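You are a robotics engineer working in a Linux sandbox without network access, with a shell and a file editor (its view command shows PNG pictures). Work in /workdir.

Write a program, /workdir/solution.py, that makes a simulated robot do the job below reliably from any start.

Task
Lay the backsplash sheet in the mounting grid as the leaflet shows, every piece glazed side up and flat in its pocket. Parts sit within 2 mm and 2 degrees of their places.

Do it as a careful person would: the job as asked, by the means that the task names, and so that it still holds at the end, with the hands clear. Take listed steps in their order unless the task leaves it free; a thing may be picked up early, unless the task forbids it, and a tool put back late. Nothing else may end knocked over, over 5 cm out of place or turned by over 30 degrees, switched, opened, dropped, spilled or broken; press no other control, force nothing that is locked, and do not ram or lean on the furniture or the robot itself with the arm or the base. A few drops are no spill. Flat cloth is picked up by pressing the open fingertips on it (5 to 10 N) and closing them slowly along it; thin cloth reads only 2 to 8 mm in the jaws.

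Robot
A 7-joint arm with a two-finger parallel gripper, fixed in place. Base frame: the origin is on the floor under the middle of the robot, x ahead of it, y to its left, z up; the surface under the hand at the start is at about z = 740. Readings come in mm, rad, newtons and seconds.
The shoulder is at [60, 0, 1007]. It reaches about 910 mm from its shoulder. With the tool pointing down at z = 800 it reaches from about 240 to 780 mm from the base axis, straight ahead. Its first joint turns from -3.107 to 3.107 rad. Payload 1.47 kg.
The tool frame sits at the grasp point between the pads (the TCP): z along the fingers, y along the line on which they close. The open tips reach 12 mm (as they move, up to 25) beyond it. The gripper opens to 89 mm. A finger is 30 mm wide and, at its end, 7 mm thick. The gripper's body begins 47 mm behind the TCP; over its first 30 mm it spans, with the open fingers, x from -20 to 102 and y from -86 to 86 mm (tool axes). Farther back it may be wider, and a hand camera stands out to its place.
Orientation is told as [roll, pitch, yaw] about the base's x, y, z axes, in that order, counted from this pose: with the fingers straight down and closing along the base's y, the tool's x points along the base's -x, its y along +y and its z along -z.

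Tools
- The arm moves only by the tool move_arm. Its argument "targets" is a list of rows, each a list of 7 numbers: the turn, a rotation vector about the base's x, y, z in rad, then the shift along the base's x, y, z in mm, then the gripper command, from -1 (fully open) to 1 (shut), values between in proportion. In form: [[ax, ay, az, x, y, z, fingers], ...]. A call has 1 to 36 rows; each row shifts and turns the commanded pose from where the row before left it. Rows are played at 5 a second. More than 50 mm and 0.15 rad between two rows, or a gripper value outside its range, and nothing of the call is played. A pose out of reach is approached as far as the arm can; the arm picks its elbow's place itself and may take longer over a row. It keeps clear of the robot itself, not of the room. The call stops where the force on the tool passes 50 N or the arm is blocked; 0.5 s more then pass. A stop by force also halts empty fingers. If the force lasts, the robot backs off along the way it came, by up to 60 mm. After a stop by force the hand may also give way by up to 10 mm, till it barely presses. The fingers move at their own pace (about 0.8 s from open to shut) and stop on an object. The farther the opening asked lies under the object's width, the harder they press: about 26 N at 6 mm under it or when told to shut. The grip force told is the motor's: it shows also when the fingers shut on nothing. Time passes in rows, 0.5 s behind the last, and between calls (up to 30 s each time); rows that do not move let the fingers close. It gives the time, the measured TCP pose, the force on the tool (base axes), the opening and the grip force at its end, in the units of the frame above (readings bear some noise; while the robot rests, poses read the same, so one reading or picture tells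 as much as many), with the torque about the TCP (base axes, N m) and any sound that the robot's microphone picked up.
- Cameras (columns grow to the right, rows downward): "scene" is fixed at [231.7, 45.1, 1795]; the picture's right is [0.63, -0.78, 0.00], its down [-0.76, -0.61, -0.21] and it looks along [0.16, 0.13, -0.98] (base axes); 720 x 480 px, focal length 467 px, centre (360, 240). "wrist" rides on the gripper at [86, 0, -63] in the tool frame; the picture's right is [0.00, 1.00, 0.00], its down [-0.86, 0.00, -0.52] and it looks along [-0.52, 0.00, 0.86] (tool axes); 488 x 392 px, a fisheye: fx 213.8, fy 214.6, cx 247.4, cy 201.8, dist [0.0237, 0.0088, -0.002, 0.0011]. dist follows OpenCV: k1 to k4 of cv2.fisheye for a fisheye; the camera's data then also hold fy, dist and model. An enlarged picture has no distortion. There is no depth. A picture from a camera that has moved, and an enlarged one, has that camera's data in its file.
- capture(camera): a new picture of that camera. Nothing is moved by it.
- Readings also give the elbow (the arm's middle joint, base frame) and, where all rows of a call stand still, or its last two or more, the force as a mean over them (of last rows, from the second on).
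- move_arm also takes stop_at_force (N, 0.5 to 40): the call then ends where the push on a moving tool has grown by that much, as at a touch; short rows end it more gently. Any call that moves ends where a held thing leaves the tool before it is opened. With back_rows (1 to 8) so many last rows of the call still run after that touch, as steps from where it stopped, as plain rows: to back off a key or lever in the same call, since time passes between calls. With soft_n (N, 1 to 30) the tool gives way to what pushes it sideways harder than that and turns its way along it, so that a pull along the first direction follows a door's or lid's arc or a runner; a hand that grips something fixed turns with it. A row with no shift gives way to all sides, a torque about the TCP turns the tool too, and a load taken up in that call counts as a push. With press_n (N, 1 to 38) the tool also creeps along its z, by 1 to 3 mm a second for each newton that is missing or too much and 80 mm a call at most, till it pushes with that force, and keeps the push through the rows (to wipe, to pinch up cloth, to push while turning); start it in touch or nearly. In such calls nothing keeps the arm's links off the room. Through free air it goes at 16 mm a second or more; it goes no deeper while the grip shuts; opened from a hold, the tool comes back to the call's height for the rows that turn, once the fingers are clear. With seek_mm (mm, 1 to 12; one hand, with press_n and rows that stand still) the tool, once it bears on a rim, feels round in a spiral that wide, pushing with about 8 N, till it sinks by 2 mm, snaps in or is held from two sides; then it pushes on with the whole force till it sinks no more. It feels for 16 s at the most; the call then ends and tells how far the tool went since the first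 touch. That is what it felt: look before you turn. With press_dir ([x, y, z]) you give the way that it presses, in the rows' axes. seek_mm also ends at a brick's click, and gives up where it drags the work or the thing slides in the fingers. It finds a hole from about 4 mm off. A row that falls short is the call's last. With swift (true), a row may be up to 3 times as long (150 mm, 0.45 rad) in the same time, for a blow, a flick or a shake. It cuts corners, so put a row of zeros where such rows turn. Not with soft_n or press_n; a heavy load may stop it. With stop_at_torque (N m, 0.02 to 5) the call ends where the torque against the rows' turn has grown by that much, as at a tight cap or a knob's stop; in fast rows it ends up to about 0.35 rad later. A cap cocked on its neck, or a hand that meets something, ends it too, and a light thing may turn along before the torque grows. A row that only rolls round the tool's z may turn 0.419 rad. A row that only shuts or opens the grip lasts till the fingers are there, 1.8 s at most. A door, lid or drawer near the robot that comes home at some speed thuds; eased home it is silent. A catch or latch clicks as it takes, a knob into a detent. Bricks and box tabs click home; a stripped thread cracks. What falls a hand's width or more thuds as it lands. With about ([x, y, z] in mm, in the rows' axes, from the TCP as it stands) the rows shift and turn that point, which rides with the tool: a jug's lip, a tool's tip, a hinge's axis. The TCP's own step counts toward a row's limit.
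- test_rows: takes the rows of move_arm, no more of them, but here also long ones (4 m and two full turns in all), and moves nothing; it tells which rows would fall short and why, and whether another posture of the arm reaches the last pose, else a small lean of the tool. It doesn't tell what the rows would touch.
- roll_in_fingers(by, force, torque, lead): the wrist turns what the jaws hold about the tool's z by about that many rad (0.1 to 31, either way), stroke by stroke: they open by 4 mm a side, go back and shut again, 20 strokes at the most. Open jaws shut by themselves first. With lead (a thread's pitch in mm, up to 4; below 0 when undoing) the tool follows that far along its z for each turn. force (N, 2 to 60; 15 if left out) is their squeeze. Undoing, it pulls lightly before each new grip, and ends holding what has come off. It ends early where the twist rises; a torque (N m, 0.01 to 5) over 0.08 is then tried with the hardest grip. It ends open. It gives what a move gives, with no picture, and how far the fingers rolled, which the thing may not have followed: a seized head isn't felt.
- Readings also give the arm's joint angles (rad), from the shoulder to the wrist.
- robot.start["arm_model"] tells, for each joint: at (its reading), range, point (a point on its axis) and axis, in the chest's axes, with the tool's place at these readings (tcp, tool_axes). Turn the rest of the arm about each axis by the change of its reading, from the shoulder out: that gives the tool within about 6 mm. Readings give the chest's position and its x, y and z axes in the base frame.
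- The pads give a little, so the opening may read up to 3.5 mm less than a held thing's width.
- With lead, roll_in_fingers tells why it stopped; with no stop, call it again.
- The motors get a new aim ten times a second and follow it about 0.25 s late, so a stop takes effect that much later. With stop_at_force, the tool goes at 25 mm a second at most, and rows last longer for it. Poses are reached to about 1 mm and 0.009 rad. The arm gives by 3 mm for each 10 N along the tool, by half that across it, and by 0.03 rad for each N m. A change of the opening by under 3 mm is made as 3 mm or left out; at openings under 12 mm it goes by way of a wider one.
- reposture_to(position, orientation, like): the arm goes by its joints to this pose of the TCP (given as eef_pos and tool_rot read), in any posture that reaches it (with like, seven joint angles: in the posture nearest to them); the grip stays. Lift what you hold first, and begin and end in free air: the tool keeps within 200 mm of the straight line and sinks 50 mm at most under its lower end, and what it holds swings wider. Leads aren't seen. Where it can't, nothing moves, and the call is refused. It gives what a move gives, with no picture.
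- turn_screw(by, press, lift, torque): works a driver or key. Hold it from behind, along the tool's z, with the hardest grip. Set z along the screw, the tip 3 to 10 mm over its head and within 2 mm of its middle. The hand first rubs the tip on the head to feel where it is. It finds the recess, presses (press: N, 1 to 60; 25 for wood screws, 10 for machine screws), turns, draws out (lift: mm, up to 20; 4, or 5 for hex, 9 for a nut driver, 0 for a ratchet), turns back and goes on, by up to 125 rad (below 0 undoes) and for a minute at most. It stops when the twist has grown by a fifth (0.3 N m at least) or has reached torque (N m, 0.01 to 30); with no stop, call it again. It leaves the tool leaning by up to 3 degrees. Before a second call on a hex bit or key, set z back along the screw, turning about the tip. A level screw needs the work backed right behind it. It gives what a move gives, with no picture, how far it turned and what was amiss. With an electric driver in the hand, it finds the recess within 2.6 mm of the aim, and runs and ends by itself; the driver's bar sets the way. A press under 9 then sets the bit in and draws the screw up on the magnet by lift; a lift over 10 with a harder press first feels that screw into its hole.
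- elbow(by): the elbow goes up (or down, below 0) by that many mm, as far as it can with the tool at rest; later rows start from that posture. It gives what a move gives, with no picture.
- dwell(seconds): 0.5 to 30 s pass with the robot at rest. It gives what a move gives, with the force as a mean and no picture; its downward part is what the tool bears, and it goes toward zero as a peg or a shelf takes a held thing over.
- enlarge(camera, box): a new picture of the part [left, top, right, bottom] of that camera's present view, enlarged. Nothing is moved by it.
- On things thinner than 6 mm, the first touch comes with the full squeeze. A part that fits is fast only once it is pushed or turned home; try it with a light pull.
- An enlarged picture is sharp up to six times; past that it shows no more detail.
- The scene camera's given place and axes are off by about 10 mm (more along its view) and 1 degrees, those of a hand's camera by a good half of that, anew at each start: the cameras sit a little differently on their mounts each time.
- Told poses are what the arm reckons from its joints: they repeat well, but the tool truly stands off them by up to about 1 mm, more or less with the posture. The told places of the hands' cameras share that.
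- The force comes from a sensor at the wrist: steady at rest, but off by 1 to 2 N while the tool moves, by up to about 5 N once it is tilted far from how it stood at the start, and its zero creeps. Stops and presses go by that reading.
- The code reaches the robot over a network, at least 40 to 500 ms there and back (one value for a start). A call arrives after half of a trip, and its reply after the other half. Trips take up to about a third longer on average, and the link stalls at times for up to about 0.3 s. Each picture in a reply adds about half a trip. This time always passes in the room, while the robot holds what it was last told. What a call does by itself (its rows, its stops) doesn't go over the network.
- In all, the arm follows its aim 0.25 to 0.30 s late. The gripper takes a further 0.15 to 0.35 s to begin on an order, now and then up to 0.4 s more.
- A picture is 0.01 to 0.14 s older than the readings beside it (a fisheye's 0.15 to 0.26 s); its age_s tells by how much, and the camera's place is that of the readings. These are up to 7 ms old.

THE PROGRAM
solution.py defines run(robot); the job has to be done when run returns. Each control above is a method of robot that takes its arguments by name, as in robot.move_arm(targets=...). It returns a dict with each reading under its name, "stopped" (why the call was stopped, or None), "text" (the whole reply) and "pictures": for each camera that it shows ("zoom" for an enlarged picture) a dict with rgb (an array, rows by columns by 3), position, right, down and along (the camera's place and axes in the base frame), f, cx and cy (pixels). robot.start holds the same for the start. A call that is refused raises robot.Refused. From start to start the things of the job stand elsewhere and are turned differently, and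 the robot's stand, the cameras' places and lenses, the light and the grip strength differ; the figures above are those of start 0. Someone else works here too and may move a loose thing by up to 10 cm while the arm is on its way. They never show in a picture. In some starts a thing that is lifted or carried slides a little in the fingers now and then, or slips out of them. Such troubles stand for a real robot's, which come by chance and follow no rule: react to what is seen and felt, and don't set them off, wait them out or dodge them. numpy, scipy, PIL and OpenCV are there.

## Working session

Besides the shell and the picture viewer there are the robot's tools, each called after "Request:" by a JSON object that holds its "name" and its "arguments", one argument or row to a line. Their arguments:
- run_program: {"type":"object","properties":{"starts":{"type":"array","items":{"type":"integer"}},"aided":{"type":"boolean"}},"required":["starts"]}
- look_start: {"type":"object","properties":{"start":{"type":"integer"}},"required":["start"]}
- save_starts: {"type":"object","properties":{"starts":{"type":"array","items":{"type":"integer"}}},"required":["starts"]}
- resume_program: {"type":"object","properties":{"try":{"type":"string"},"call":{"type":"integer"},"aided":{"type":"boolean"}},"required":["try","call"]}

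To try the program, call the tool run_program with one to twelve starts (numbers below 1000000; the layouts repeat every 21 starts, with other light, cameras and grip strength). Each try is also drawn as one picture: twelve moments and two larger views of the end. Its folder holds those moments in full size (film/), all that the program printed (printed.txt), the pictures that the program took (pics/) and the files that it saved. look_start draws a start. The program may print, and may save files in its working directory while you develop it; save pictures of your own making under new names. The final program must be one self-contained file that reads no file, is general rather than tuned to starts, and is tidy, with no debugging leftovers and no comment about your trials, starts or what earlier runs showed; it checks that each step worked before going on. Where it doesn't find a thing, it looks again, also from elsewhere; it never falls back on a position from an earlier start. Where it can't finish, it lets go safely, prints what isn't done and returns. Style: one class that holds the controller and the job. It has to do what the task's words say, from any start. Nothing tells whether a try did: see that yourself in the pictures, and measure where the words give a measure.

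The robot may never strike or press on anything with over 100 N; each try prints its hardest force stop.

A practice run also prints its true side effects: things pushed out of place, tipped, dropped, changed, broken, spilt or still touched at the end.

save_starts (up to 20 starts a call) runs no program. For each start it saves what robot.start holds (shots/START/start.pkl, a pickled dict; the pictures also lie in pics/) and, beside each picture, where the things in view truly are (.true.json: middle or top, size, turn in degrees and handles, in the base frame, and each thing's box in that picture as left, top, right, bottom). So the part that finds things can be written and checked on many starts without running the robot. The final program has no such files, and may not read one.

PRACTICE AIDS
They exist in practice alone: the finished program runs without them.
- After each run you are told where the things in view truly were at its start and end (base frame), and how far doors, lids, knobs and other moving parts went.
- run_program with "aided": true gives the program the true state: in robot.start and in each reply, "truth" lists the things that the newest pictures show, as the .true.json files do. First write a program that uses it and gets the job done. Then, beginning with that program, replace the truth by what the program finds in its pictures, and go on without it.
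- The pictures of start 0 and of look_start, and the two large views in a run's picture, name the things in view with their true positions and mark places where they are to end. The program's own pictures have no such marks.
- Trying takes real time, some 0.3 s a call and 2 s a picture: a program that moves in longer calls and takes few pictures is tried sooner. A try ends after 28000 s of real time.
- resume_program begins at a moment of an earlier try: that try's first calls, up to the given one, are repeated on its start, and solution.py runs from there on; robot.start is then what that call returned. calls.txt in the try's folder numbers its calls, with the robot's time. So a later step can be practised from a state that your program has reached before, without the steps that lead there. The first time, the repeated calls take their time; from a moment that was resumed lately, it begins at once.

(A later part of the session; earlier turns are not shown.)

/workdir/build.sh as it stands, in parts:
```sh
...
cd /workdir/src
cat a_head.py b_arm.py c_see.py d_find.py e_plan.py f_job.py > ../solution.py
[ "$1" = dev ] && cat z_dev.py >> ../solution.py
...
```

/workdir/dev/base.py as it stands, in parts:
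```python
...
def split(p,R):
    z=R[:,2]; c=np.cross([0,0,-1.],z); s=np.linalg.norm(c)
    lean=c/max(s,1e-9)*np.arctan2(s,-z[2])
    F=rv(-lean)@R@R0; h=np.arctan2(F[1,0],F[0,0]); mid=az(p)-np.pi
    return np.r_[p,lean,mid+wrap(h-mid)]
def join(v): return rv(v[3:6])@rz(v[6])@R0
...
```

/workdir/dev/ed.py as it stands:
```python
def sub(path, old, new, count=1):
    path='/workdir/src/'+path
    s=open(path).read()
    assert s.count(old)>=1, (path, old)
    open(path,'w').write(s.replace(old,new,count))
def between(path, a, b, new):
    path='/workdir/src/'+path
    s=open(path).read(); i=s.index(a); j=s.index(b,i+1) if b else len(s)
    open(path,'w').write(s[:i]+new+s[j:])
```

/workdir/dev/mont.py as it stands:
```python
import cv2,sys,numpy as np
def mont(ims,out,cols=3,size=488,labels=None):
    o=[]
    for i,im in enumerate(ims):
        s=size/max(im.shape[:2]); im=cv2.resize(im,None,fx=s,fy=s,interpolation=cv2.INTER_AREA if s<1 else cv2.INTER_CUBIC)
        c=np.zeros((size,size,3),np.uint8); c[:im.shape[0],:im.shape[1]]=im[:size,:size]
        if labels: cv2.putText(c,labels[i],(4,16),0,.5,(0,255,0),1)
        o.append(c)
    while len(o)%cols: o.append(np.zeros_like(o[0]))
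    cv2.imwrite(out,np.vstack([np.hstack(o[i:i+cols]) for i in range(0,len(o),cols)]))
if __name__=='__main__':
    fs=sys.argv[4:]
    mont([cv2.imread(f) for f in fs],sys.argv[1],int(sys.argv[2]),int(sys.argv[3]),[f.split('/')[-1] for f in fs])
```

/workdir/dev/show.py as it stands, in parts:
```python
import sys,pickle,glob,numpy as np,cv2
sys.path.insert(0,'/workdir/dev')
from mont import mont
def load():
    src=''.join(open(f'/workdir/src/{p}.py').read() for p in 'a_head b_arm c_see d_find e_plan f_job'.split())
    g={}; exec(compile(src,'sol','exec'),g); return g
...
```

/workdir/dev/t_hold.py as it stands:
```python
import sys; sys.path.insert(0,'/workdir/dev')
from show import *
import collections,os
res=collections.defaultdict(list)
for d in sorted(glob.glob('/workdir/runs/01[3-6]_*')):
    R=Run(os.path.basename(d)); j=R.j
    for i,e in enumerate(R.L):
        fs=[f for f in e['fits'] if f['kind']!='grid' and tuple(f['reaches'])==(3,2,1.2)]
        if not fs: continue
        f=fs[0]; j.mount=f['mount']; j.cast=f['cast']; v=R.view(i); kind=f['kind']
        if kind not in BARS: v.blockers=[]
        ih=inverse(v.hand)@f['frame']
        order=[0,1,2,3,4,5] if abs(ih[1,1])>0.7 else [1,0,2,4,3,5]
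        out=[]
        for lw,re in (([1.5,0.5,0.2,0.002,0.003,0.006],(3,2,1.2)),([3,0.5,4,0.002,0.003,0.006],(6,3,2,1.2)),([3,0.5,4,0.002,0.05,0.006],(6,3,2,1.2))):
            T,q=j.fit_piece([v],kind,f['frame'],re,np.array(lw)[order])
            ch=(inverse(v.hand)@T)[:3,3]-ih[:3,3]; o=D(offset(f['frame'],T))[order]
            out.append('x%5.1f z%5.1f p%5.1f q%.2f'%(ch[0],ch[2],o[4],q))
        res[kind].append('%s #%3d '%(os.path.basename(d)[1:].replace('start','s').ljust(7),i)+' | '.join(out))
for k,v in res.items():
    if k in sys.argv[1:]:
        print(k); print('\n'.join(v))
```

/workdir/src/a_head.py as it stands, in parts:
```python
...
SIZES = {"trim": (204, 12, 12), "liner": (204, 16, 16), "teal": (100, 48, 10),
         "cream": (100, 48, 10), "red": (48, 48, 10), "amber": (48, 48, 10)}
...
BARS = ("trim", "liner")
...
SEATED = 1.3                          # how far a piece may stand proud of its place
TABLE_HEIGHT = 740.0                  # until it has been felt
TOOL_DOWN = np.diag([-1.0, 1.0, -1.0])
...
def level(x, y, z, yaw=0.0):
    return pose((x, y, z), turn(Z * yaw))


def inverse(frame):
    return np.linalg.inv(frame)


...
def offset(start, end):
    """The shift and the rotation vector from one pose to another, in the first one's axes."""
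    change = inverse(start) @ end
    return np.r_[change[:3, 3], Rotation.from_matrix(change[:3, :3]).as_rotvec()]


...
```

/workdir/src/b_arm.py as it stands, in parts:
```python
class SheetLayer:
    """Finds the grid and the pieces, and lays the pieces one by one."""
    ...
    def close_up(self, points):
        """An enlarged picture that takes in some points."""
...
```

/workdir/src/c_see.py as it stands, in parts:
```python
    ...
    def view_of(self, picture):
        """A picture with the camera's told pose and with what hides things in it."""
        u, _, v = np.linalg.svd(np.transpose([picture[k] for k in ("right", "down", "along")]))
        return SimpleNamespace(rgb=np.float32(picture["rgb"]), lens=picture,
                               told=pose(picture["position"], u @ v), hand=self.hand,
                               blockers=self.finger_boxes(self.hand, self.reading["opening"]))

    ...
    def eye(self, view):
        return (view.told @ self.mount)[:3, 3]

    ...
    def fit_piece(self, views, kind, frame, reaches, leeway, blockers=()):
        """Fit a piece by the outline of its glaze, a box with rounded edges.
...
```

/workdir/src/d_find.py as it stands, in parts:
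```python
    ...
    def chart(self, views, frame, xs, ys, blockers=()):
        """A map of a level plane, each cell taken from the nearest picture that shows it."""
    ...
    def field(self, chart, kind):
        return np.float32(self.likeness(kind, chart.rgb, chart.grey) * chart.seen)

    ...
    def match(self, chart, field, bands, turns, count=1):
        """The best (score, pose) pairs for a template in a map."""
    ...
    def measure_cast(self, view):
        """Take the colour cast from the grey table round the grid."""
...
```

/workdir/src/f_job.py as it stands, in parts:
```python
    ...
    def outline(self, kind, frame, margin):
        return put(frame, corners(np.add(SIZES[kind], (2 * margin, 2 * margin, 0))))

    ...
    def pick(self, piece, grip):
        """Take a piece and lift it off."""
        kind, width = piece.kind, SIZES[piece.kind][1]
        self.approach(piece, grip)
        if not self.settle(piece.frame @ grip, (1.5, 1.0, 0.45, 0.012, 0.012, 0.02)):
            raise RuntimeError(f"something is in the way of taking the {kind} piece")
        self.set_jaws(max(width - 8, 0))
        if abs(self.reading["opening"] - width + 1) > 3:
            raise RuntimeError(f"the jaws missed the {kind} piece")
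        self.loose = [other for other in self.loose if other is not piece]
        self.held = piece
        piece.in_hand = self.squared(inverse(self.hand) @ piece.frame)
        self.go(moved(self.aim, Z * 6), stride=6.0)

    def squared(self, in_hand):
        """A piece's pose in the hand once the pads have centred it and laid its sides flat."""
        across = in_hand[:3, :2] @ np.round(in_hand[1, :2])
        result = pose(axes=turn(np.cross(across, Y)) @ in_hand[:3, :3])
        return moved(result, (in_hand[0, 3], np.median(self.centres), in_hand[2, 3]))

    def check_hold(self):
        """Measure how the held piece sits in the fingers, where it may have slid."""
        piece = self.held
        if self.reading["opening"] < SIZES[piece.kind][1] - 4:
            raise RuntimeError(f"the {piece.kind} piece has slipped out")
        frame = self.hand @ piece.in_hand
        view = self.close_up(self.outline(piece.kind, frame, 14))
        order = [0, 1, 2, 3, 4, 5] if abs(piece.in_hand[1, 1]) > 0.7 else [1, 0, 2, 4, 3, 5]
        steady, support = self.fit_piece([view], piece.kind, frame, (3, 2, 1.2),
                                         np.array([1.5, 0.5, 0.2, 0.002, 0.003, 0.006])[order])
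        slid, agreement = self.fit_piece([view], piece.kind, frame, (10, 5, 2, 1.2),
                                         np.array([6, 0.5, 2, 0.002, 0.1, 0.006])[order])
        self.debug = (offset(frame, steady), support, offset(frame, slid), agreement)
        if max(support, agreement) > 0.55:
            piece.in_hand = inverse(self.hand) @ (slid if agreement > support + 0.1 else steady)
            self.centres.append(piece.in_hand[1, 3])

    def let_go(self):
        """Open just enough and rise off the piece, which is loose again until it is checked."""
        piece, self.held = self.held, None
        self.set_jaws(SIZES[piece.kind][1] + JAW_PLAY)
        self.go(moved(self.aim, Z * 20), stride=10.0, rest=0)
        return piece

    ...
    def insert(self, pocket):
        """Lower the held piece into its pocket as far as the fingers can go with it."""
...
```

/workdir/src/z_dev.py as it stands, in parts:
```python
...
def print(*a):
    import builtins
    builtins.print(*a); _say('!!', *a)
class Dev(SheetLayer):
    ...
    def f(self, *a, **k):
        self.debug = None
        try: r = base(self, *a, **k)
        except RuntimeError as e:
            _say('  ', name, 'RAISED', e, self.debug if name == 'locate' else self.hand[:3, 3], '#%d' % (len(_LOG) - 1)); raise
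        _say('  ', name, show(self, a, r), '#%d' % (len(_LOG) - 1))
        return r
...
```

```bash
cd /workdir; sed -i "s|    R=Run(os.path.basename(d)); j=R.j|    if d.endswith('015_start4'): continue\n    R=Run(os.path.basename(d)); j=R.j|" dev/t_hold.py; python3 dev/t_hold.py amber red
```

```text
red
13_s0   # 67 x -0.4 z -0.0 p  0.0 q0.80 | x -1.6 z  1.0 p  0.0 q0.90 | x -1.3 z  1.2 p  1.6 q0.88
13_s0   # 73 x  0.4 z  0.0 p  0.0 q0.73 | x -0.3 z  0.7 p  0.0 q0.80 | x -0.1 z  0.6 p  0.2 q0.80
13_s18  # 93 x -0.6 z  0.0 p  0.0 q0.70 | x -1.6 z  0.8 p  0.0 q0.75 | x -1.7 z  1.5 p  1.8 q0.75
13_s18  # 99 x -0.4 z -0.0 p  0.0 q0.75 | x -2.7 z  1.8 p  0.0 q0.82 | x -1.8 z  1.5 p  1.5 q0.77
14_s3   # 84 x -0.1 z  0.1 p -0.0 q0.62 | x -1.9 z  1.4 p  0.1 q0.75 | x -1.7 z  1.7 p  1.3 q0.80
14_s3   # 92 x  0.5 z  0.3 p -0.0 q0.82 | x -2.3 z  2.3 p  0.0 q0.82 | x -0.8 z  1.0 p -0.8 q0.80
14_s7   # 72 x -0.2 z -0.0 p -0.0 q0.88 | x -0.1 z -0.1 p -0.0 q0.85 | x -0.0 z -0.1 p -0.4 q0.82
14_s7   # 78 x -0.6 z -0.1 p -0.0 q0.85 | x -0.1 z -0.5 p -0.0 q0.85 | x -0.2 z -0.5 p -0.0 q0.85
14_s9   #118 x -0.5 z  0.0 p -0.0 q0.75 | x -1.6 z  0.9 p -0.0 q0.75 | x -1.2 z  0.8 p -0.7 q0.80
14_s9   #124 x -0.2 z -0.1 p  0.0 q0.75 | x -0.4 z  0.0 p  0.0 q0.80 | x -0.1 z -0.1 p  0.2 q0.80
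15_s12  # 69 x -0.3 z  0.0 p  0.0 q0.82 | x -1.1 z  0.5 p -0.0 q0.85 | x -1.7 z  0.9 p -0.4 q0.90
15_s12  # 75 x  0.5 z  0.1 p -0.0 q0.78 | x -0.8 z  1.0 p -0.0 q0.85 | x -0.8 z  0.9 p -0.3 q0.85
15_s19  # 93 x -0.4 z -0.0 p  0.0 q0.68 | x -0.4 z -0.1 p -0.0 q0.65 | x -1.9 z  1.5 p  0.8 q0.70
15_s19  # 99 x -0.1 z -0.0 p  0.0 q0.72 | x  0.0 z -0.1 p  0.0 q0.72 | x  0.0 z -0.1 p  0.1 q0.72
16_s1   # 88 x -0.4 z  0.0 p  0.0 q0.77 | x -1.8 z  1.1 p  0.1 q0.88 | x -1.1 z  1.0 p  1.7 q0.93
16_s1   # 94 x -0.8 z  0.1 p -0.0 q0.82 | x -1.7 z  0.7 p -0.0 q0.82 | x -1.3 z  0.9 p -1.4 q0.80
16_s16  # 69 x -0.3 z  0.0 p  0.0 q0.82 | x -2.0 z  1.3 p  0.0 q0.90 | x -1.7 z  1.5 p  1.6 q0.93
16_s16  # 75 x -0.9 z -0.0 p  0.0 q0.85 | x -0.7 z -0.2 p  0.0 q0.82 | x -0.6 z -0.2 p  0.2 q0.82
16_s19  # 78 x -0.1 z -0.0 p  0.0 q0.60 | x -2.0 z  1.4 p  0.0 q0.70 | x -1.2 z  1.0 p  0.5 q0.70
16_s19  # 84 x  0.1 z -0.0 p  0.0 q0.65 | x  0.1 z -0.0 p  0.0 q0.70 | x  0.2 z -0.1 p -0.1 q0.70
16_s2   # 76 x -1.2 z  0.1 p  0.0 q0.80 | x -2.2 z  0.8 p  0.0 q0.77 | x -2.0 z  1.0 p  1.1 q0.85
16_s2   # 85 x  0.0 z -0.0 p -0.0 q0.65 | x -0.5 z  0.3 p  0.0 q0.70 | x -2.6 z  2.0 p  0.6 q0.78
amber
13_s0   # 81 x -1.3 z  0.0 p -0.0 q0.85 | x -1.6 z  0.2 p -0.0 q0.82 | x -1.1 z  0.3 p -1.9 q0.90
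13_s0   # 89 x -0.6 z -0.1 p -0.0 q0.97 | x  0.1 z -0.7 p -0.0 q1.00 | x  0.3 z -0.5 p -0.9 q1.00
13_s18  #105 x -1.1 z  0.0 p -0.0 q0.88 | x -2.0 z  0.6 p  0.0 q0.65 | x -0.8 z  0.6 p -2.6 q0.95
13_s18  #113 x  0.4 z -0.1 p -0.0 q0.90 | x  1.3 z -0.8 p -0.0 q0.92 | x  1.4 z -0.6 p -1.0 q0.95
14_s3   #100 x -1.1 z -0.1 p  0.0 q0.97 | x -1.0 z -0.3 p  0.0 q0.93 | x -0.6 z -0.1 p  1.6 q0.93
14_s3   #108 x -2.0 z -0.0 p -0.0 q0.97 | x -2.3 z  0.1 p -0.0 q0.97 | x -1.4 z  0.4 p -2.7 q0.97
14_s7   # 84 x -1.1 z -0.1 p -0.0 q0.77 | x -1.2 z -0.1 p -0.0 q0.82 | x  0.1 z -0.7 p -1.5 q0.80
14_s7   # 95 x -1.6 z -0.1 p -0.0 q0.82 | x -1.4 z -0.3 p -0.0 q0.97 | x -0.9 z -0.0 p -2.1 q0.95
14_s7   # 98 x -0.3 z -0.1 p -0.0 q0.85 | x -1.0 z  0.4 p -0.0 q0.95 | x -0.1 z  0.4 p -2.2 q0.93
14_s9   #132 x -0.7 z -0.2 p -0.0 q0.90 | x  1.2 z -1.8 p -0.0 q0.90 | x  1.3 z -1.6 p -0.7 q0.93
14_s9   #153 x -0.7 z -0.0 p -0.0 q0.90 | x -0.9 z  0.2 p -0.0 q0.85 | x -0.9 z  1.1 p -2.7 q1.00
15_s12  # 81 x  0.4 z  0.1 p -0.0 q0.88 | x -0.6 z  0.7 p -0.0 q0.88 | x -0.2 z  1.0 p -1.9 q0.92
15_s12  # 90 x -1.7 z  0.0 p  0.0 q0.88 | x -2.9 z  0.7 p  0.0 q0.88 | x -2.0 z  1.0 p  2.8 q1.00
15_s19  #105 x -0.9 z -0.1 p  0.0 q0.88 | x  0.1 z -1.0 p  0.0 q0.90 | x  0.1 z -0.5 p  1.7 q0.85
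15_s19  #114 x -0.5 z -0.1 p  0.0 q0.93 | x  0.7 z -1.2 p  0.0 q0.95 | x  1.1 z -1.1 p  1.1 q0.93
15_s19  #117 x  0.1 z -0.1 p  0.0 q0.83 | x  0.6 z -0.4 p  0.0 q0.85 | x  1.3 z -0.7 p  1.1 q0.93
16_s1   #100 x -0.5 z -0.1 p -0.0 q0.93 | x  0.5 z -0.9 p -0.0 q0.90 | x -0.6 z  0.6 p -2.2 q0.97
16_s1   #109 x  1.8 z  0.1 p  0.0 q0.90 | x -0.6 z  1.8 p  0.0 q0.60 | x -0.8 z  2.9 p  2.9 q1.00
16_s16  # 81 x  2.4 z  0.1 p -0.0 q0.97 | x -1.5 z  3.4 p  0.0 q0.97 | x -1.2 z  3.6 p  1.7 q1.00
16_s16  # 94 x -1.2 z  0.1 p -0.0 q0.88 | x -3.1 z  1.6 p  0.0 q0.88 | x  0.1 z  1.2 p  5.9 q0.97
16_s16  #101 x  3.3 z  0.1 p -0.0 q0.93 | x -2.4 z  4.7 p  0.0 q0.95 | x -1.4 z  4.8 p  2.7 q0.95
16_s16  #114 x -0.5 z  0.1 p  0.0 q0.82 | x -1.6 z  1.0 p  0.0 q0.82 | x  1.3 z  0.5 p  5.5 q0.75
16_s16  #117 x  0.8 z  0.0 p  0.0 q0.88 | x -2.2 z  2.8 p  0.0 q0.92 | x -0.5 z  3.6 p  7.6 q1.00
16_s19  # 90 x -0.4 z -0.1 p  0.0 q0.90 | x  0.5 z -0.9 p  0.0 q0.90 | x  0.6 z -0.5 p  1.2 q0.90
16_s19  #104 x -2.0 z -0.2 p  0.0 q0.88 | x -0.7 z -1.2 p  0.0 q0.93 | x -0.3 z -1.3 p  0.8 q0.85
16_s2   # 91 x -1.3 z  0.0 p  0.0 q0.90 | x -0.5 z -0.6 p  0.0 q0.95 | x -0.1 z -0.5 p  1.0 q0.95
16_s2   # 98 x -0.2 z  0.0 p  0.0 q0.90 | x -0.5 z  0.2 p  0.0 q0.93 | x  0.5 z -0.0 p  1.8 q0.95
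```

```bash
cd /workdir; python3 dev/t_hold.py trim liner teal cream | cut -c1-110 | awk '{print}' | grep -v "^1[34]_s[037] " 
```

```text
trim
13_s18  # 26 x -0.3 z -0.0 p  0.0 q1.00 | x -0.3 z -0.0 p  0.0 q0.99 | x  0.1 z  1.3 p  0.9 q0.99
14_s1   # 17 x  0.4 z -0.1 p  0.1 q0.95 | x  0.4 z -0.3 p  0.0 q0.98 | x  0.7 z  1.1 p  1.0 q0.98
14_s9   # 17 x  0.7 z -0.1 p  0.1 q1.00 | x  0.7 z -0.2 p  0.0 q1.00 | x  1.2 z  0.9 p  0.8 q0.99
15_s1   # 17 x -0.1 z  0.4 p -0.4 q0.93 | x -0.0 z  1.7 p  0.0 q0.94 | x  0.2 z  2.9 p  0.8 q0.95
15_s12  # 16 x -0.7 z -0.1 p  0.0 q1.00 | x -0.2 z  5.2 p -0.0 q0.70 | x -0.5 z  5.7 p -1.3 q0.74
15_s16  # 17 x  1.2 z -0.2 p  0.2 q0.98 | x  1.2 z -0.6 p  0.0 q0.97 | x  1.8 z  1.8 p  1.6 q0.97
15_s19  # 18 x  0.5 z  0.3 p -0.3 q1.00 | x  0.7 z  0.9 p  0.0 q1.00 | x  0.9 z  1.2 p  0.2 q0.97
15_s19  # 21 x -0.1 z -0.3 p  0.3 q0.94 | x -0.3 z -0.9 p  0.0 q0.94 | x  0.3 z  0.3 p  0.9 q0.99
15_s19  # 24 x  0.2 z -0.2 p  0.3 q0.99 | x  0.1 z -0.7 p  0.0 q0.93 | x  0.5 z  0.2 p  0.7 q0.99
15_s2   # 17 x -0.4 z  0.4 p -0.4 q0.91 | x -0.2 z  1.6 p  0.0 q0.97 | x -0.1 z  2.6 p  0.7 q1.00
16_s1   # 17 x  0.8 z  0.1 p -0.0 q0.97 | x  0.8 z  0.2 p  0.0 q0.95 | x  1.4 z  2.9 p  1.7 q1.00
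16_s16  # 17 x  1.4 z -0.1 p  0.1 q0.98 | x  1.4 z -0.3 p  0.0 q0.98 | x  1.7 z  1.2 p  1.0 q1.00
16_s19  # 18 x -0.1 z  0.3 p -0.3 q1.00 | x  0.3 z  1.8 p  0.0 q1.00 | x  0.3 z  3.9 p -1.7 q0.74
16_s2   # 24 x -0.3 z  0.2 p -0.3 q0.97 | x -0.2 z  0.9 p  0.0 q0.98 | x -0.1 z  1.9 p  0.7 q1.00
liner
13_s18  # 34 x -0.2 z  0.2 p -0.2 q0.98 | x -0.2 z  0.7 p -0.0 q0.98 | x -1.7 z -4.9 p -3.6 q0.96
14_s1   # 25 x -0.6 z -0.1 p  0.1 q0.97 | x -0.7 z -0.4 p -0.0 q0.96 | x -1.2 z -4.8 p -2.7 q0.98
14_s9   # 25 x  0.8 z -0.2 p  0.2 q0.93 | x  0.6 z -1.0 p -0.0 q0.98 | x  0.1 z -2.3 p -0.9 q0.96
15_s1   # 25 x  0.3 z -0.2 p  0.2 q0.96 | x  0.3 z -1.2 p -0.0 q0.96 | x  0.2 z -1.7 p -0.3 q0.97
15_s12  # 24 x -0.7 z -0.2 p  0.2 q0.92 | x -0.8 z -1.3 p -0.0 q0.99 | x -1.3 z -3.9 p -1.7 q0.95
15_s16  # 46 x  1.3 z -0.1 p  0.2 q0.90 | x  1.2 z -1.3 p -0.0 q0.83 | x  1.8 z  1.3 p  1.7 q0.96
15_s19  # 39 x  0.6 z -0.1 p  0.2 q0.88 | x  0.5 z -0.6 p  0.0 q0.94 | x -1.8 z -6.6 p -3.9 q0.74
15_s2   # 61 x  0.7 z -0.0 p  0.0 q0.66 | x  0.6 z -0.8 p -0.0 q0.66 | x -0.0 z -7.8 p -4.2 q0.80
16_s1   # 25 x -0.7 z -0.2 p  0.2 q0.97 | x -0.8 z -1.5 p -0.0 q0.97 | x -0.9 z -1.9 p -0.3 q0.96
16_s16  # 25 x  1.0 z -0.1 p  0.2 q0.92 | x  1.0 z -0.7 p -0.0 q0.84 | x  1.6 z  2.0 p  1.7 q0.97
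16_s19  # 26 x  0.5 z -0.1 p  0.1 q0.84 | x  0.2 z -1.4 p -0.0 q0.89 | x -1.3 z -4.9 p -2.4 q0.92
16_s2   # 32 x -0.4 z -0.1 p  0.2 q0.98 | x -0.4 z -0.6 p  0.0 q0.94 | x  0.2 z -5.6 p -2.7 q0.92
teal
13_s18  # 40 x -0.5 z  0.0 p -0.0 q0.85 | x -0.6 z  0.1 p -0.0 q0.85 | x -0.8 z  0.2 p -0.2 q0.85
13_s18  # 46 x -0.4 z  0.0 p -0.0 q0.86 | x -0.5 z  0.1 p -0.0 q0.87 | x -0.5 z  0.0 p -0.2 q0.86
13_s18  # 52 x -2.2 z -0.0 p -0.0 q0.86 | x -2.1 z -0.1 p -0.1 q0.85 | x -2.1 z -0.5 p -0.5 q0.83
14_s1   # 36 x  0.3 z -0.1 p  0.0 q0.95 | x  0.6 z -0.4 p  0.0 q0.92 | x  0.7 z -0.3 p  0.2 q0.93
14_s1   # 42 x  0.7 z -0.1 p  0.0 q0.96 | x  1.2 z -0.4 p  0.0 q0.93 | x  1.2 z -0.4 p  0.2 q0.96
14_s1   # 48 x -1.4 z -0.0 p -0.1 q0.95 | x -1.5 z  0.0 p -0.1 q0.95 | x -1.7 z -0.2 p -0.5 q0.92
14_s9   # 37 x -0.3 z -0.1 p  0.0 q0.89 | x -0.2 z -0.2 p -0.0 q0.89 | x -0.2 z -0.2 p -0.0 q0.89
14_s9   # 43 x  0.2 z -0.0 p  0.0 q0.88 | x -0.2 z  0.3 p  0.0 q0.90 | x  0.3 z  0.0 p  0.2 q0.90
14_s9   # 52 x -0.8 z  0.1 p  0.1 q0.89 | x -1.4 z  0.5 p  0.1 q0.89 | x -1.5 z  0.3 p  0.6 q0.89
14_s9   # 81 x -1.1 z -0.2 p -0.2 q0.87 | x  0.4 z -1.2 p -0.0 q0.88 | x  0.1 z -0.6 p -0.5 q0.88
14_s9   # 84 x -5.3 z -0.2 p -0.2 q0.53 | x  1.0 z  4.5 p  0.1 q0.80 | x  0.4 z  3.2 p  2.3 q0.88
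15_s1   # 31 x -0.2 z -0.0 p -0.0 q0.92 | x -0.0 z -0.1 p -0.1 q0.90 | x -0.0 z -0.4 p -0.4 q0.91
15_s1   # 44 x  0.5 z  0.1 p -0.0 q0.93 | x  0.4 z  0.2 p -0.0 q0.95 | x  0.3 z  0.3 p -0.0 q0.93
15_s1   # 50 x -2.6 z -0.1 p  0.0 q0.93 | x -2.4 z -0.3 p -0.0 q0.93 | x -2.3 z -0.4 p -0.2 q0.93
15_s12  # 30 x -1.4 z -0.1 p  0.0 q0.91 | x -1.1 z -0.3 p -0.0 q0.91 | x -1.1 z -0.4 p -0.0 q0.91
15_s12  # 33 x  0.2 z  0.0 p -0.0 q0.85 | x  0.1 z  0.1 p -0.0 q0.88 | x  0.0 z  0.0 p -0.1 q0.87
15_s12  # 39 x -2.1 z -0.2 p  0.1 q0.92 | x -1.6 z -0.6 p  0.0 q0.92 | x -1.5 z -0.5 p  0.2 q0.92
15_s12  # 45 x -0.8 z  0.1 p -0.1 q0.85 | x -2.4 z  1.1 p -0.1 q0.85 | x -1.8 z  0.3 p -0.7 q0.90
15_s16  # 57 x -0.7 z -0.1 p  0.0 q0.85 | x -0.0 z -0.8 p -0.0 q0.86 | x -0.1 z -0.7 p -0.1 q0.86
15_s19  # 45 x -0.7 z  0.0 p  0.0 q0.88 | x -0.8 z  0.2 p  0.0 q0.88 | x -0.6 z -0.1 p -0.1 q0.88
15_s19  # 51 x  0.4 z  0.0 p  0.0 q0.89 | x  0.3 z  0.1 p  0.0 q0.89 | x  0.4 z  0.1 p  0.1 q0.90
15_s19  # 57 x -1.5 z  0.1 p -0.1 q0.89 | x -2.2 z  0.7 p -0.1 q0.89 | x -2.1 z  0.3 p -0.6 q0.88
16_s1   # 38 x  0.3 z -0.0 p -0.0 q0.96 | x  0.4 z -0.1 p -0.0 q0.96 | x  0.5 z -0.1 p  0.0 q0.96
16_s1   # 44 x  0.1 z -0.1 p  0.1 q0.92 | x  0.7 z -0.5 p  0.1 q0.85 | x  0.8 z -0.4 p  0.3 q0.87
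16_s1   # 50 x  4.7 z  0.3 p -0.2 q0.74 | x -2.4 z  4.7 p -0.1 q0.95 | x -1.9 z  3.7 p -1.1 q0.93
16_s1   # 53 x -0.2 z  0.0 p  0.1 q0.95 | x -0.3 z  0.0 p  0.1 q0.95 | x  0.0 z  0.1 p  0.4 q0.93
16_s1   # 56 x  0.3 z  0.1 p  0.0 q0.95 | x -0.0 z  0.3 p  0.0 q0.95 | x  0.2 z  0.4 p  0.3 q0.93
16_s16  # 31 x -0.7 z -0.1 p  0.0 q0.86 | x -0.3 z -0.4 p  0.0 q0.86 | x -0.3 z -0.4 p  0.1 q0.85
16_s16  # 37 x  0.9 z -0.1 p  0.0 q0.88 | x  1.6 z -0.6 p -0.0 q0.89 | x  1.6 z -0.7 p -0.1 q0.89
16_s16  # 45 x  0.3 z -0.0 p -0.0 q0.91 | x  0.4 z -0.1 p -0.0 q0.91 | x -1.5 z  0.1 p -1.2 q0.91
16_s19  # 39 x  0.0 z  0.1 p  0.0 q0.85 | x -0.2 z  0.3 p -0.0 q0.84 | x -0.2 z  0.2 p  0.0 q0.83
16_s19  # 45 x -0.1 z  0.0 p  0.0 q0.90 | x -0.1 z  0.0 p  0.0 q0.90 | x -0.1 z  0.1 p  0.2 q0.90
16_s19  # 51 x -2.3 z  0.1 p -0.1 q0.90 | x -2.7 z  0.4 p -0.1 q0.89 | x -2.9 z  0.2 p -0.6 q0.89
16_s2   # 38 x -0.6 z -0.0 p  0.1 q0.93 | x -0.6 z -0.0 p  0.1 q0.93 | x -0.5 z  0.1 p  0.3 q0.92
16_s2   # 44 x -0.2 z  0.1 p  0.0 q0.87 | x -0.5 z  0.3 p  0.0 q0.86 | x -0.4 z  0.3 p  0.2 q0.87
16_s2   # 52 x -0.3 z  0.1 p -0.0 q0.87 | x -1.7 z  0.7 p -0.1 q0.88 | x -2.4 z  0.5 p -0.9 q0.88
cream
13_s18  # 58 x -0.0 z -0.1 p  0.1 q0.98 | x  0.4 z -0.4 p  0.1 q0.98 | x  0.8 z -0.1 p  0.8 q0.99
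13_s18  # 64 x -0.2 z  0.1 p -0.0 q0.93 | x -0.4 z  0.3 p  0.0 q0.92 | x -0.4 z  0.3 p  0.1 q0.92
13_s18  # 87 x  0.2 z  0.0 p  0.0 q0.90 | x  0.1 z  0.1 p  0.1 q0.91 | x  0.1 z  0.2 p  0.3 q0.96
14_s1   # 54 x -0.3 z -0.2 p  0.1 q0.93 | x  0.2 z -0.5 p  0.1 q0.92 | x  0.4 z -0.4 p  0.4 q0.95
14_s1   # 60 x -0.3 z -0.2 p  0.1 q0.97 | x  0.6 z -0.7 p  0.1 q0.99 | x  1.5 z -0.6 p  1.0 q0.99
14_s9   # 90 x -0.1 z  0.0 p  0.1 q0.90 | x -0.1 z  0.0 p  0.1 q0.90 | x -0.0 z  0.1 p  0.2 q0.90
14_s9   #103 x -0.2 z  0.1 p  0.1 q0.92 | x -3.2 z  1.5 p -0.1 q0.98 | x -3.6 z  1.4 p -0.6 q0.95
14_s9   #112 x -0.4 z -0.1 p  0.1 q0.95 | x -0.2 z -0.2 p  0.1 q0.93 | x -0.1 z -0.1 p  0.3 q0.92
15_s1   # 57 x  0.5 z -0.1 p  0.1 q0.93 | x  1.1 z -0.3 p  0.1 q0.92 | x  1.8 z -0.2 p  0.9 q0.95
15_s1   # 75 x -1.4 z -0.2 p  0.1 q0.99 | x -0.6 z -0.8 p  0.1 q0.99 | x  0.5 z -0.7 p  1.0 q0.98
15_s12  # 51 x -0.4 z -0.2 p  0.1 q0.93 | x  0.6 z -0.6 p  0.1 q0.93 | x  1.0 z -0.5 p  0.6 q0.93
15_s12  # 57 x -0.0 z -0.0 p  0.1 q0.95 | x  0.1 z -0.0 p  0.1 q0.95 | x  0.7 z  0.1 p  0.7 q0.96
15_s12  # 63 x  0.3 z  0.0 p  0.1 q0.97 | x  0.4 z -0.0 p  0.1 q0.96 | x  0.9 z  0.1 p  0.6 q0.95
15_s19  # 63 x  0.2 z -0.2 p  0.1 q0.97 | x  1.1 z -0.8 p  0.1 q0.96 | x  1.4 z -0.6 p  0.6 q0.96
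15_s19  # 69 x -0.0 z -0.2 p  0.1 q0.93 | x  0.8 z -0.6 p  0.1 q0.93 | x  1.1 z -0.5 p  0.6 q0.93
15_s19  # 77 x  0.0 z -0.1 p  0.1 q0.90 | x  0.3 z -0.3 p  0.1 q0.92 | x  0.4 z -0.2 p  0.4 q0.91
15_s19  # 80 x -0.1 z -0.0 p  0.1 q0.90 | x -0.1 z -0.0 p  0.1 q0.90 | x  0.1 z  0.1 p  0.4 q0.93
16_s1   # 67 x -0.1 z -0.1 p  0.1 q0.98 | x  0.1 z -0.2 p  0.1 q0.97 | x  0.3 z -0.1 p  0.4 q0.98
16_s1   # 73 x -0.6 z -0.2 p  0.1 q0.96 | x  0.2 z -0.6 p  0.1 q0.96 | x  1.2 z -0.6 p  0.8 q0.96
16_s1   # 82 x -1.6 z -0.1 p -0.1 q0.98 | x -1.3 z -0.4 p -0.1 q0.97 | x -1.8 z -0.4 p -0.6 q0.97
16_s16  # 51 x -0.4 z -0.2 p  0.1 q0.99 | x  0.6 z -0.8 p  0.1 q0.99 | x  1.1 z -0.6 p  0.8 q0.99
16_s16  # 57 x  2.1 z  0.1 p -0.0 q0.49 | x  0.1 z  5.2 p  0.1 q0.95 | x -0.2 z  5.4 p  0.3 q0.93
16_s16  # 63 x  0.2 z -0.1 p  0.1 q0.96 | x  0.8 z -0.4 p  0.1 q0.97 | x  4.8 z -5.2 p -2.7 q0.80
16_s19  # 58 x -0.3 z -0.1 p  0.1 q0.92 | x  0.0 z -0.4 p  0.1 q0.92 | x  0.1 z -0.3 p  0.2 q0.92
16_s19  # 64 x -0.4 z -0.1 p  0.1 q0.89 | x  0.3 z -0.5 p  0.1 q0.92 | x  0.6 z -0.4 p  0.6 q0.92
16_s19  # 72 x -0.3 z -0.2 p  0.1 q0.93 | x  0.4 z -0.6 p  0.1 q0.93 | x  4.8 z -7.0 p -4.1 q0.74
16_s2   # 58 x  0.2 z  0.0 p  0.0 q0.90 | x  0.1 z  0.1 p  0.0 q0.90 | x  0.2 z  0.1 p  0.1 q0.88
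16_s2   # 64 x -0.1 z  0.0 p  0.0 q0.97 | x -0.5 z  0.3 p  0.0 q0.98 | x -0.5 z  0.6 p  0.4 q0.98
16_s2   # 70 x -0.1 z -0.0 p  0.0 q0.95 | x -1.9 z  0.8 p -0.1 q0.96 | x -2.5 z  0.3 p -1.1 q0.95
```

```bash
cd /workdir; python3 - <<'EOF'
import sys; sys.path.insert(0,'/workdir/dev')
from ed import *
sub('a_head.py','''TABLE_HEIGHT = 740.0 ''','''HOLDS = [                             # how a held piece may have moved: handicap, reaches, leeway
    (0.0, (3, 2, 1.2), (1.5, 0.5, 0.2, 0.002, 0.003, 0.006)),       # not at all
    (0.05, (6, 3, 2, 1.2), (0.4, 0.5, 4, 0.002, 0.003, 0.006)),     # slid down
    (0.17, (10, 5, 2, 1.2), (2, 0.5, 4, 0.002, 0.1, 0.006))]        # slid and tipped
TABLE_HEIGHT = 740.0 ''')
between('f_job.py','    def check_hold(self):','    def let_go(self):','''    def check_hold(self, holds=HOLDS):
        """Measure how the held piece sits in the fingers, where it may have slid."""
        piece = self.held
        if self.reading["opening"] < SIZES[piece.kind][1] - 4:
            raise RuntimeError(f"the {piece.kind} piece has slipped out")
        before = self.hand @ piece.in_hand
        view = self.close_up(self.outline(piece.kind, before, 14))
        if piece.kind not in BARS:
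            view.blockers = []
        order = [0, 1, 2, 3, 4, 5] if abs(piece.in_hand[1, 1]) > 0.7 else [1, 0, 2, 4, 3, 5]
        best = 0.4
        self.debug = []
        for handicap, reaches, leeway in holds:
            frame, agreement = self.fit_piece([view], piece.kind, before, reaches,
                                              np.take(leeway, order))
            score = agreement - handicap - 0.08 * abs(offset(before, frame)[order[0]])
            self.debug += [offset(before, frame)[order][[0, 2, 4]] * (1, 1, 57.3), score]
            if score > best:
                best, piece.in_hand = score, inverse(self.hand) @ frame
        self.centres.append(piece.in_hand[1, 3])

''')
sub('f_job.py','''        piece.in_hand = self.squared(inverse(self.hand) @ piece.frame)
''','''        piece.in_hand = self.squared(inverse(self.hand) @ piece.frame)
        self.check_hold(HOLDS[:1])
''')
EOF
cat runs/015_start4/dev.txt | cut -c1-150 | head -30; python3 dev/show.py 015_start1 1 10 0r >/dev/null; python3 - <<'EOF'
import pickle,sys,cv2
sys.path.insert(0,'/workdir/dev')
from mont import mont
L=pickle.load(open('/workdir/runs/015_start4/log.pkl','rb'))['log']
mont([L[i]['pic']['rgb'][...,::-1].copy() for i in (1,2,3)],'/workdir/tmp/m.png',3,488,['1','2','3'])
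EOF
```

```text
   spot_grid [397.8 432.9 752. ] yaw45.0 tilt0.0 0.35 #1
   spot_grid [636.9 194.1 752. ] yaw-42.0 tilt0.0 0.41 #2
   spot_grid [447.7 416.  752. ] yaw-42.0 tilt0.0 0.40 #3
   spot_grid [646.1 186.3 752. ] yaw-42.0 tilt0.0 0.38 #4
   spot_grid [449.2 420.4 752. ] yaw-42.0 tilt0.0 0.40 #5
   spot_grid [637.8 196.4 752. ] yaw-39.0 tilt0.0 0.37 #6
   spot_grid [446.7 417.  752. ] yaw-42.0 tilt0.0 0.46 #7
   spot_grid [638.5 196.3 752. ] yaw-39.0 tilt0.0 0.37 #8
   spot_grid [448.7 418.8 752. ] yaw-42.0 tilt0.0 0.41 #9
   spot_grid [450.8 401.9 752. ] yaw-42.0 tilt0.0 0.42 #10
   spot_grid [637.5 194.8 752. ] yaw-42.0 tilt0.0 0.38 #11
   spot_grid [448.9 419.4 752. ] yaw-42.0 tilt0.0 0.43 #12
   spot_grid [767.3 -11.7 752. ] yaw-42.0 tilt0.0 0.27 #13
   spot_grid [454.5 453.9 752. ] yaw48.0 tilt0.0 0.35 #14
   spot_grid [638.4 193.7 752. ] yaw-42.0 tilt0.0 0.39 #15
   learn_bench RAISED the mounting grid isn't to be seen 0.39 #15
!! Looking again: the mounting grid isn't to be seen
   spot_grid [637.9 196.2 752. ] yaw-42.0 tilt0.0 0.39 #16
   spot_grid [445.4 417.2 752. ] yaw-42.0 tilt0.0 0.41 #17
   spot_grid [637.9 192.2 752. ] yaw-42.0 tilt0.0 0.38 #18
   spot_grid [447.  406.6 752. ] yaw-42.0 tilt0.0 0.44 #19
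   spot_grid [635.8 193.7 752. ] yaw-42.0 tilt0.0 0.37 #20
   spot_grid [449.3 420.  752. ] yaw-42.0 tilt0.0 0.41 #21
   spot_grid [450.1 417.7 752. ] yaw-42.0 tilt0.0 0.43 #22
   spot_grid [638.  196.3 752. ] yaw-39.0 tilt0.0 0.37 #23
   spot_grid [449.2 418.4 752. ] yaw-42.0 tilt0.0 0.42 #24
!! Stopped: it found no way there; nothing moved
!! Not laid: trim, liner, teal, teal, teal, cream, cream, cream, red, red, amber, amber
```

View /workdir/tmp/m.png

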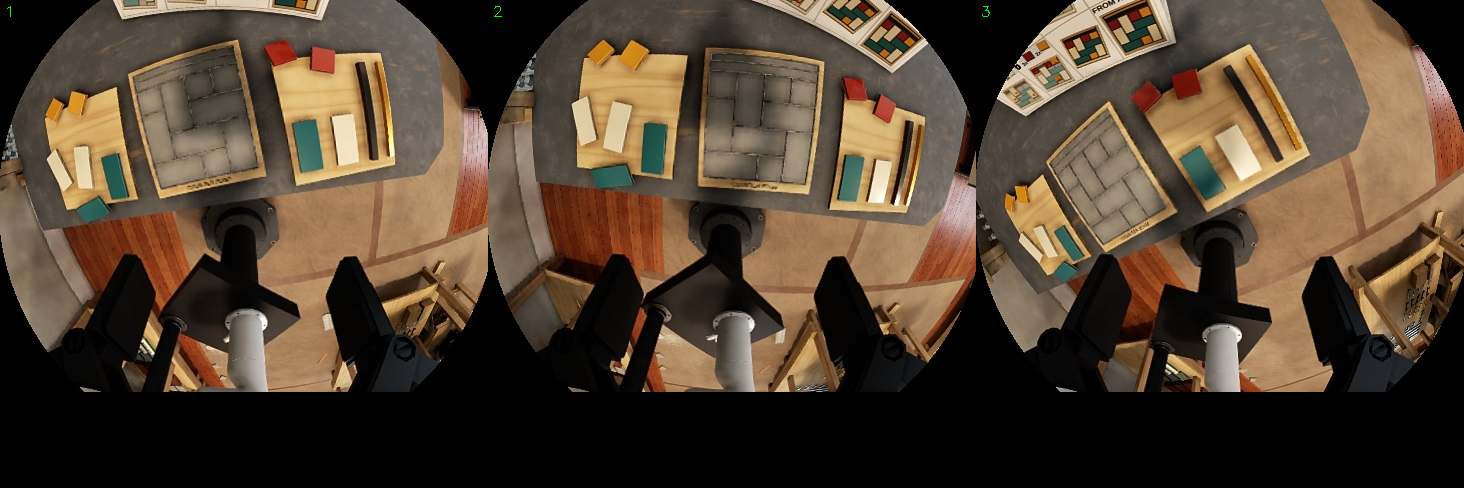

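```bash
cd /workdir; cat > dev/t_spot.py <<'EOF'
import sys; sys.path.insert(0,'/workdir/dev')
from show import *
L=pickle.load(open('/workdir/runs/015_start4/log.pkl','rb'))['log']
j=SheetLayer.__new__(SheetLayer); j.mount=np.eye(4); j.table=740; j.cast=np.array([0.1,0.13])
ims=[]
for i in (1,2,3):
    j.reading=L[i]['r']; v=j.view_of(L[i]['pic']); j.measure_cast(v); print(j.cast)
    span=np.arange(-600,600,4.0)
    c=j.chart([v],level(*j.eye(v)[:2],752),span,span)
    ims+= [np.uint8(c.rgb[...,::-1]), np.uint8(np.dstack([j.field(c,'wood')*255]*3))]
    print(c.grey.max())
mont(ims[::2]+ims[1::2],'/workdir/tmp/m.png',3,450,list('123123'))
EOF
python3 dev/t_spot.py
```

```text
[0.14 0.17]
0.0
[0.15 0.18]
0.0
[0.13 0.14]
0.0
```

View /workdir/tmp/m.png

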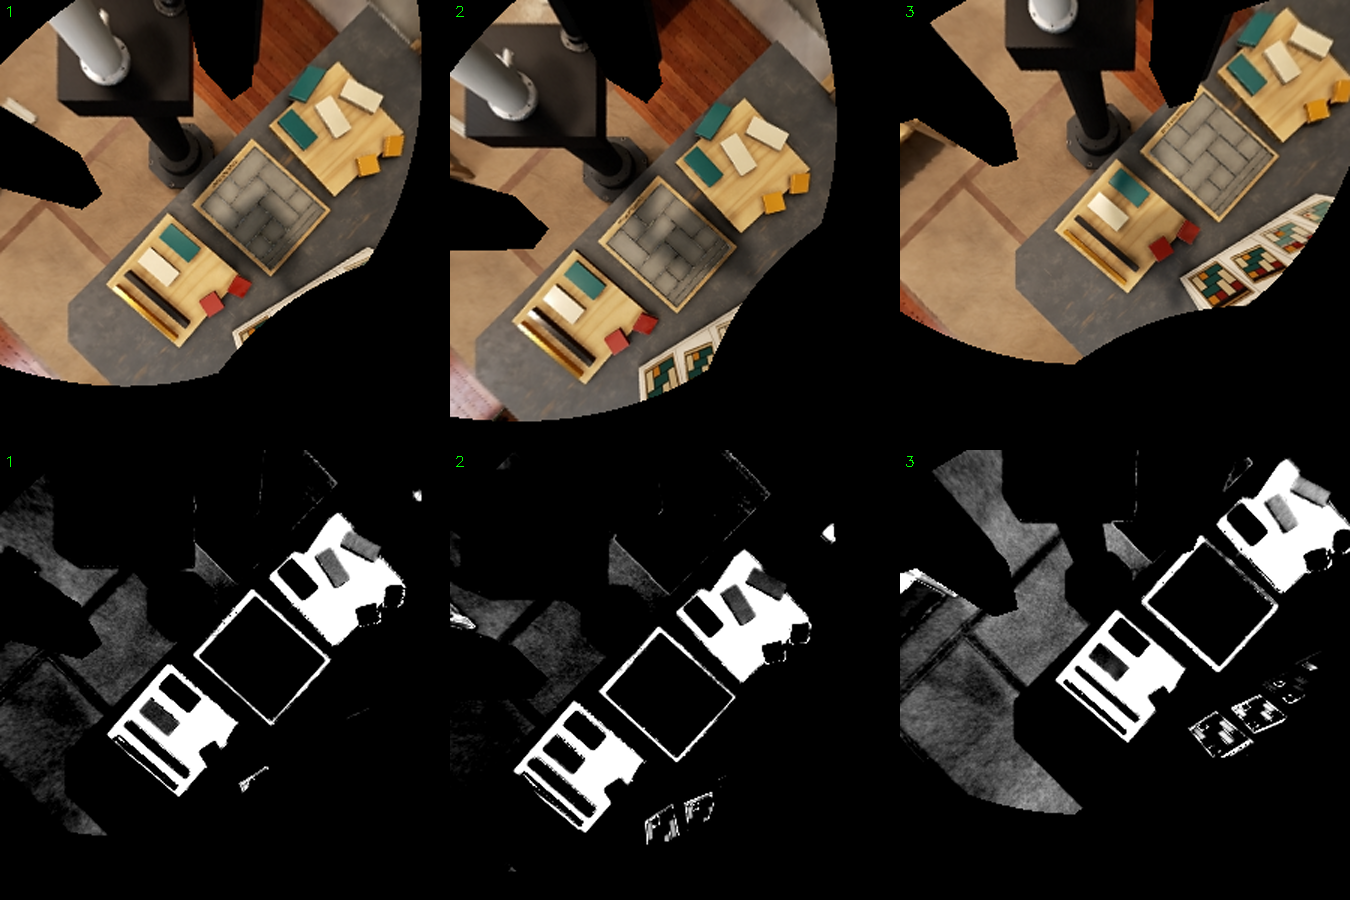

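```bash
cd /workdir; cat > dev/t_spot.py <<'EOF'
import sys,re,os; sys.path.insert(0,'/workdir/dev')
from show import *
for d in sorted(glob.glob('/workdir/runs/01[3-6]_*')):
    L=pickle.load(open(d+'/log.pkl','rb'))['log']
    ids=[int(l.split('#')[-1]) for l in open(d+'/dev.txt') if 'spot_grid' in l][:4]
    j=SheetLayer.__new__(SheetLayer); j.mount=np.eye(4); j.table=740; j.cast=np.array([0.1,0.13])
    for i in ids:
        j.reading=L[i]['r']; v=j.view_of(L[i]['pic'])
        if i<5: j.measure_cast(v)
        span=np.arange(-600,600,4.0)
        c=j.chart([v],level(*j.eye(v)[:2],752),span,span); out=[]
        for bands in ([(180, 216, 4, -0.1), (208, 244, 4, -0.45), (232, 276, 0, 1), (254, 298, 0, -0.45)],
                      [(196, 232, 4, -0.7), (204, 240, 4, 0), (232, 276, 0, 1), (240,284,0,0),(260, 304, 0, -0.45)]):
            m=j.match(c,j.field(c,'wood'),bands,np.radians(np.arange(0,360,3)),2)
            out.append(' '.join('%.2f(%d,%d)'%(s,*f[:2,3]) for s,f in m))
        print(os.path.basename(d),i,' | '.join(out))
EOF
python3 dev/t_spot.py
```

```text
013_start0 1 0.47(515,145) 0.24(583,-66) | 0.45(515,145) 0.25(471,-122)
013_start0 2 0.55(512,144) 0.35(488,-95) | 0.53(512,144) 0.30(468,-299)
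013_start18 1 0.49(385,311) 0.31(553,139) | 0.52(389,307) 0.35(721,-48)
013_start18 2 0.63(384,313) 0.34(560,141) | 0.57(384,313) 0.33(636,45)
013_start18 10 0.56(338,301) 0.32(554,137) | 0.52(338,301) 0.33(638,45)
013_start18 11 0.65(337,297) 0.33(593,101) | 0.60(337,297) 0.33(637,45)
014_start1 1 0.63(423,401) 0.27(251,213) | 0.63(423,401) 0.31(707,17)
014_start1 2 0.64(421,401) 0.30(573,221) | 0.57(421,401) 0.30(709,69)
014_start3 1 0.35(494,12) 0.31(486,-235) | 0.36(494,12) 0.28(494,-495)
014_start7 1 0.56(346,441) 0.37(506,249) | 0.56(346,441) 0.30(698,77)
014_start7 2 0.57(347,436) 0.29(547,208) | 0.53(347,436) 0.33(691,404)
014_start9 1 0.60(354,441) 0.39(494,269) | 0.60(354,441) 0.34(654,81)
014_start9 2 0.65(346,439) 0.30(510,215) | 0.58(346,439) 0.33(654,75)
015_start1 1 0.63(422,401) 0.27(250,213) | 0.62(422,401) 0.31(706,17)
015_start1 2 0.60(420,401) 0.30(576,221) | 0.54(420,401) 0.30(708,69)
015_start12 1 0.52(399,430) 0.35(599,258) | 0.49(399,430) 0.29(755,78)
015_start16 1 0.66(482,452) 0.32(674,248) | 0.63(482,452) 0.29(722,176)
015_start16 2 0.61(483,452) 0.45(639,268) | 0.56(487,452) 0.40(639,268)
015_start19 1 0.38(522,189) 0.35(362,369) | 0.37(362,341) 0.30(362,-14)
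015_start19 2 0.54(355,345) 0.29(503,185) | 0.51(355,345) 0.34(671,-6)
015_start19 3 0.57(351,349) 0.31(535,141) | 0.53(351,349) 0.31(583,89)
015_start2 1 0.51(411,426) 0.37(575,250) | 0.55(383,430) 0.34(735,90)
015_start2 2 0.58(412,434) 0.34(568,258) | 0.53(412,434) 0.33(52,434)
015_start4 1 0.35(397,432) 0.34(637,196) | 0.39(393,432) 0.31(809,44)
015_start4 2 0.41(636,194) 0.35(396,430) | 0.36(448,414) 0.26(640,194)
015_start4 3 0.40(447,416) 0.32(587,244) | 0.43(447,416) 0.34(803,56)
015_start4 4 0.38(646,186) 0.37(446,410) | 0.38(446,410) 0.29(98,730)
016_start1 1 0.63(423,401) 0.27(251,213) | 0.63(423,401) 0.31(707,17)
016_start1 2 0.62(423,400) 0.31(575,220) | 0.56(423,400) 0.30(707,68)
016_start16 1 0.66(481,452) 0.31(629,268) | 0.64(481,452) 0.29(725,176)
016_start16 2 0.62(487,452) 0.46(639,268) | 0.56(487,452) 0.41(639,268)
016_start19 1 0.39(522,189) 0.34(362,369) | 0.37(362,341) 0.30(370,-22)
016_start19 2 0.54(355,345) 0.29(503,185) | 0.51(355,345) 0.34(675,-2)
016_start19 3 0.58(350,349) 0.30(534,141) | 0.53(350,349) 0.31(582,89)
016_start2 1 0.51(411,426) 0.37(575,250) | 0.55(383,430) 0.34(735,90)
016_start2 2 0.57(411,434) 0.34(567,258) | 0.52(411,434) 0.33(51,434)
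```

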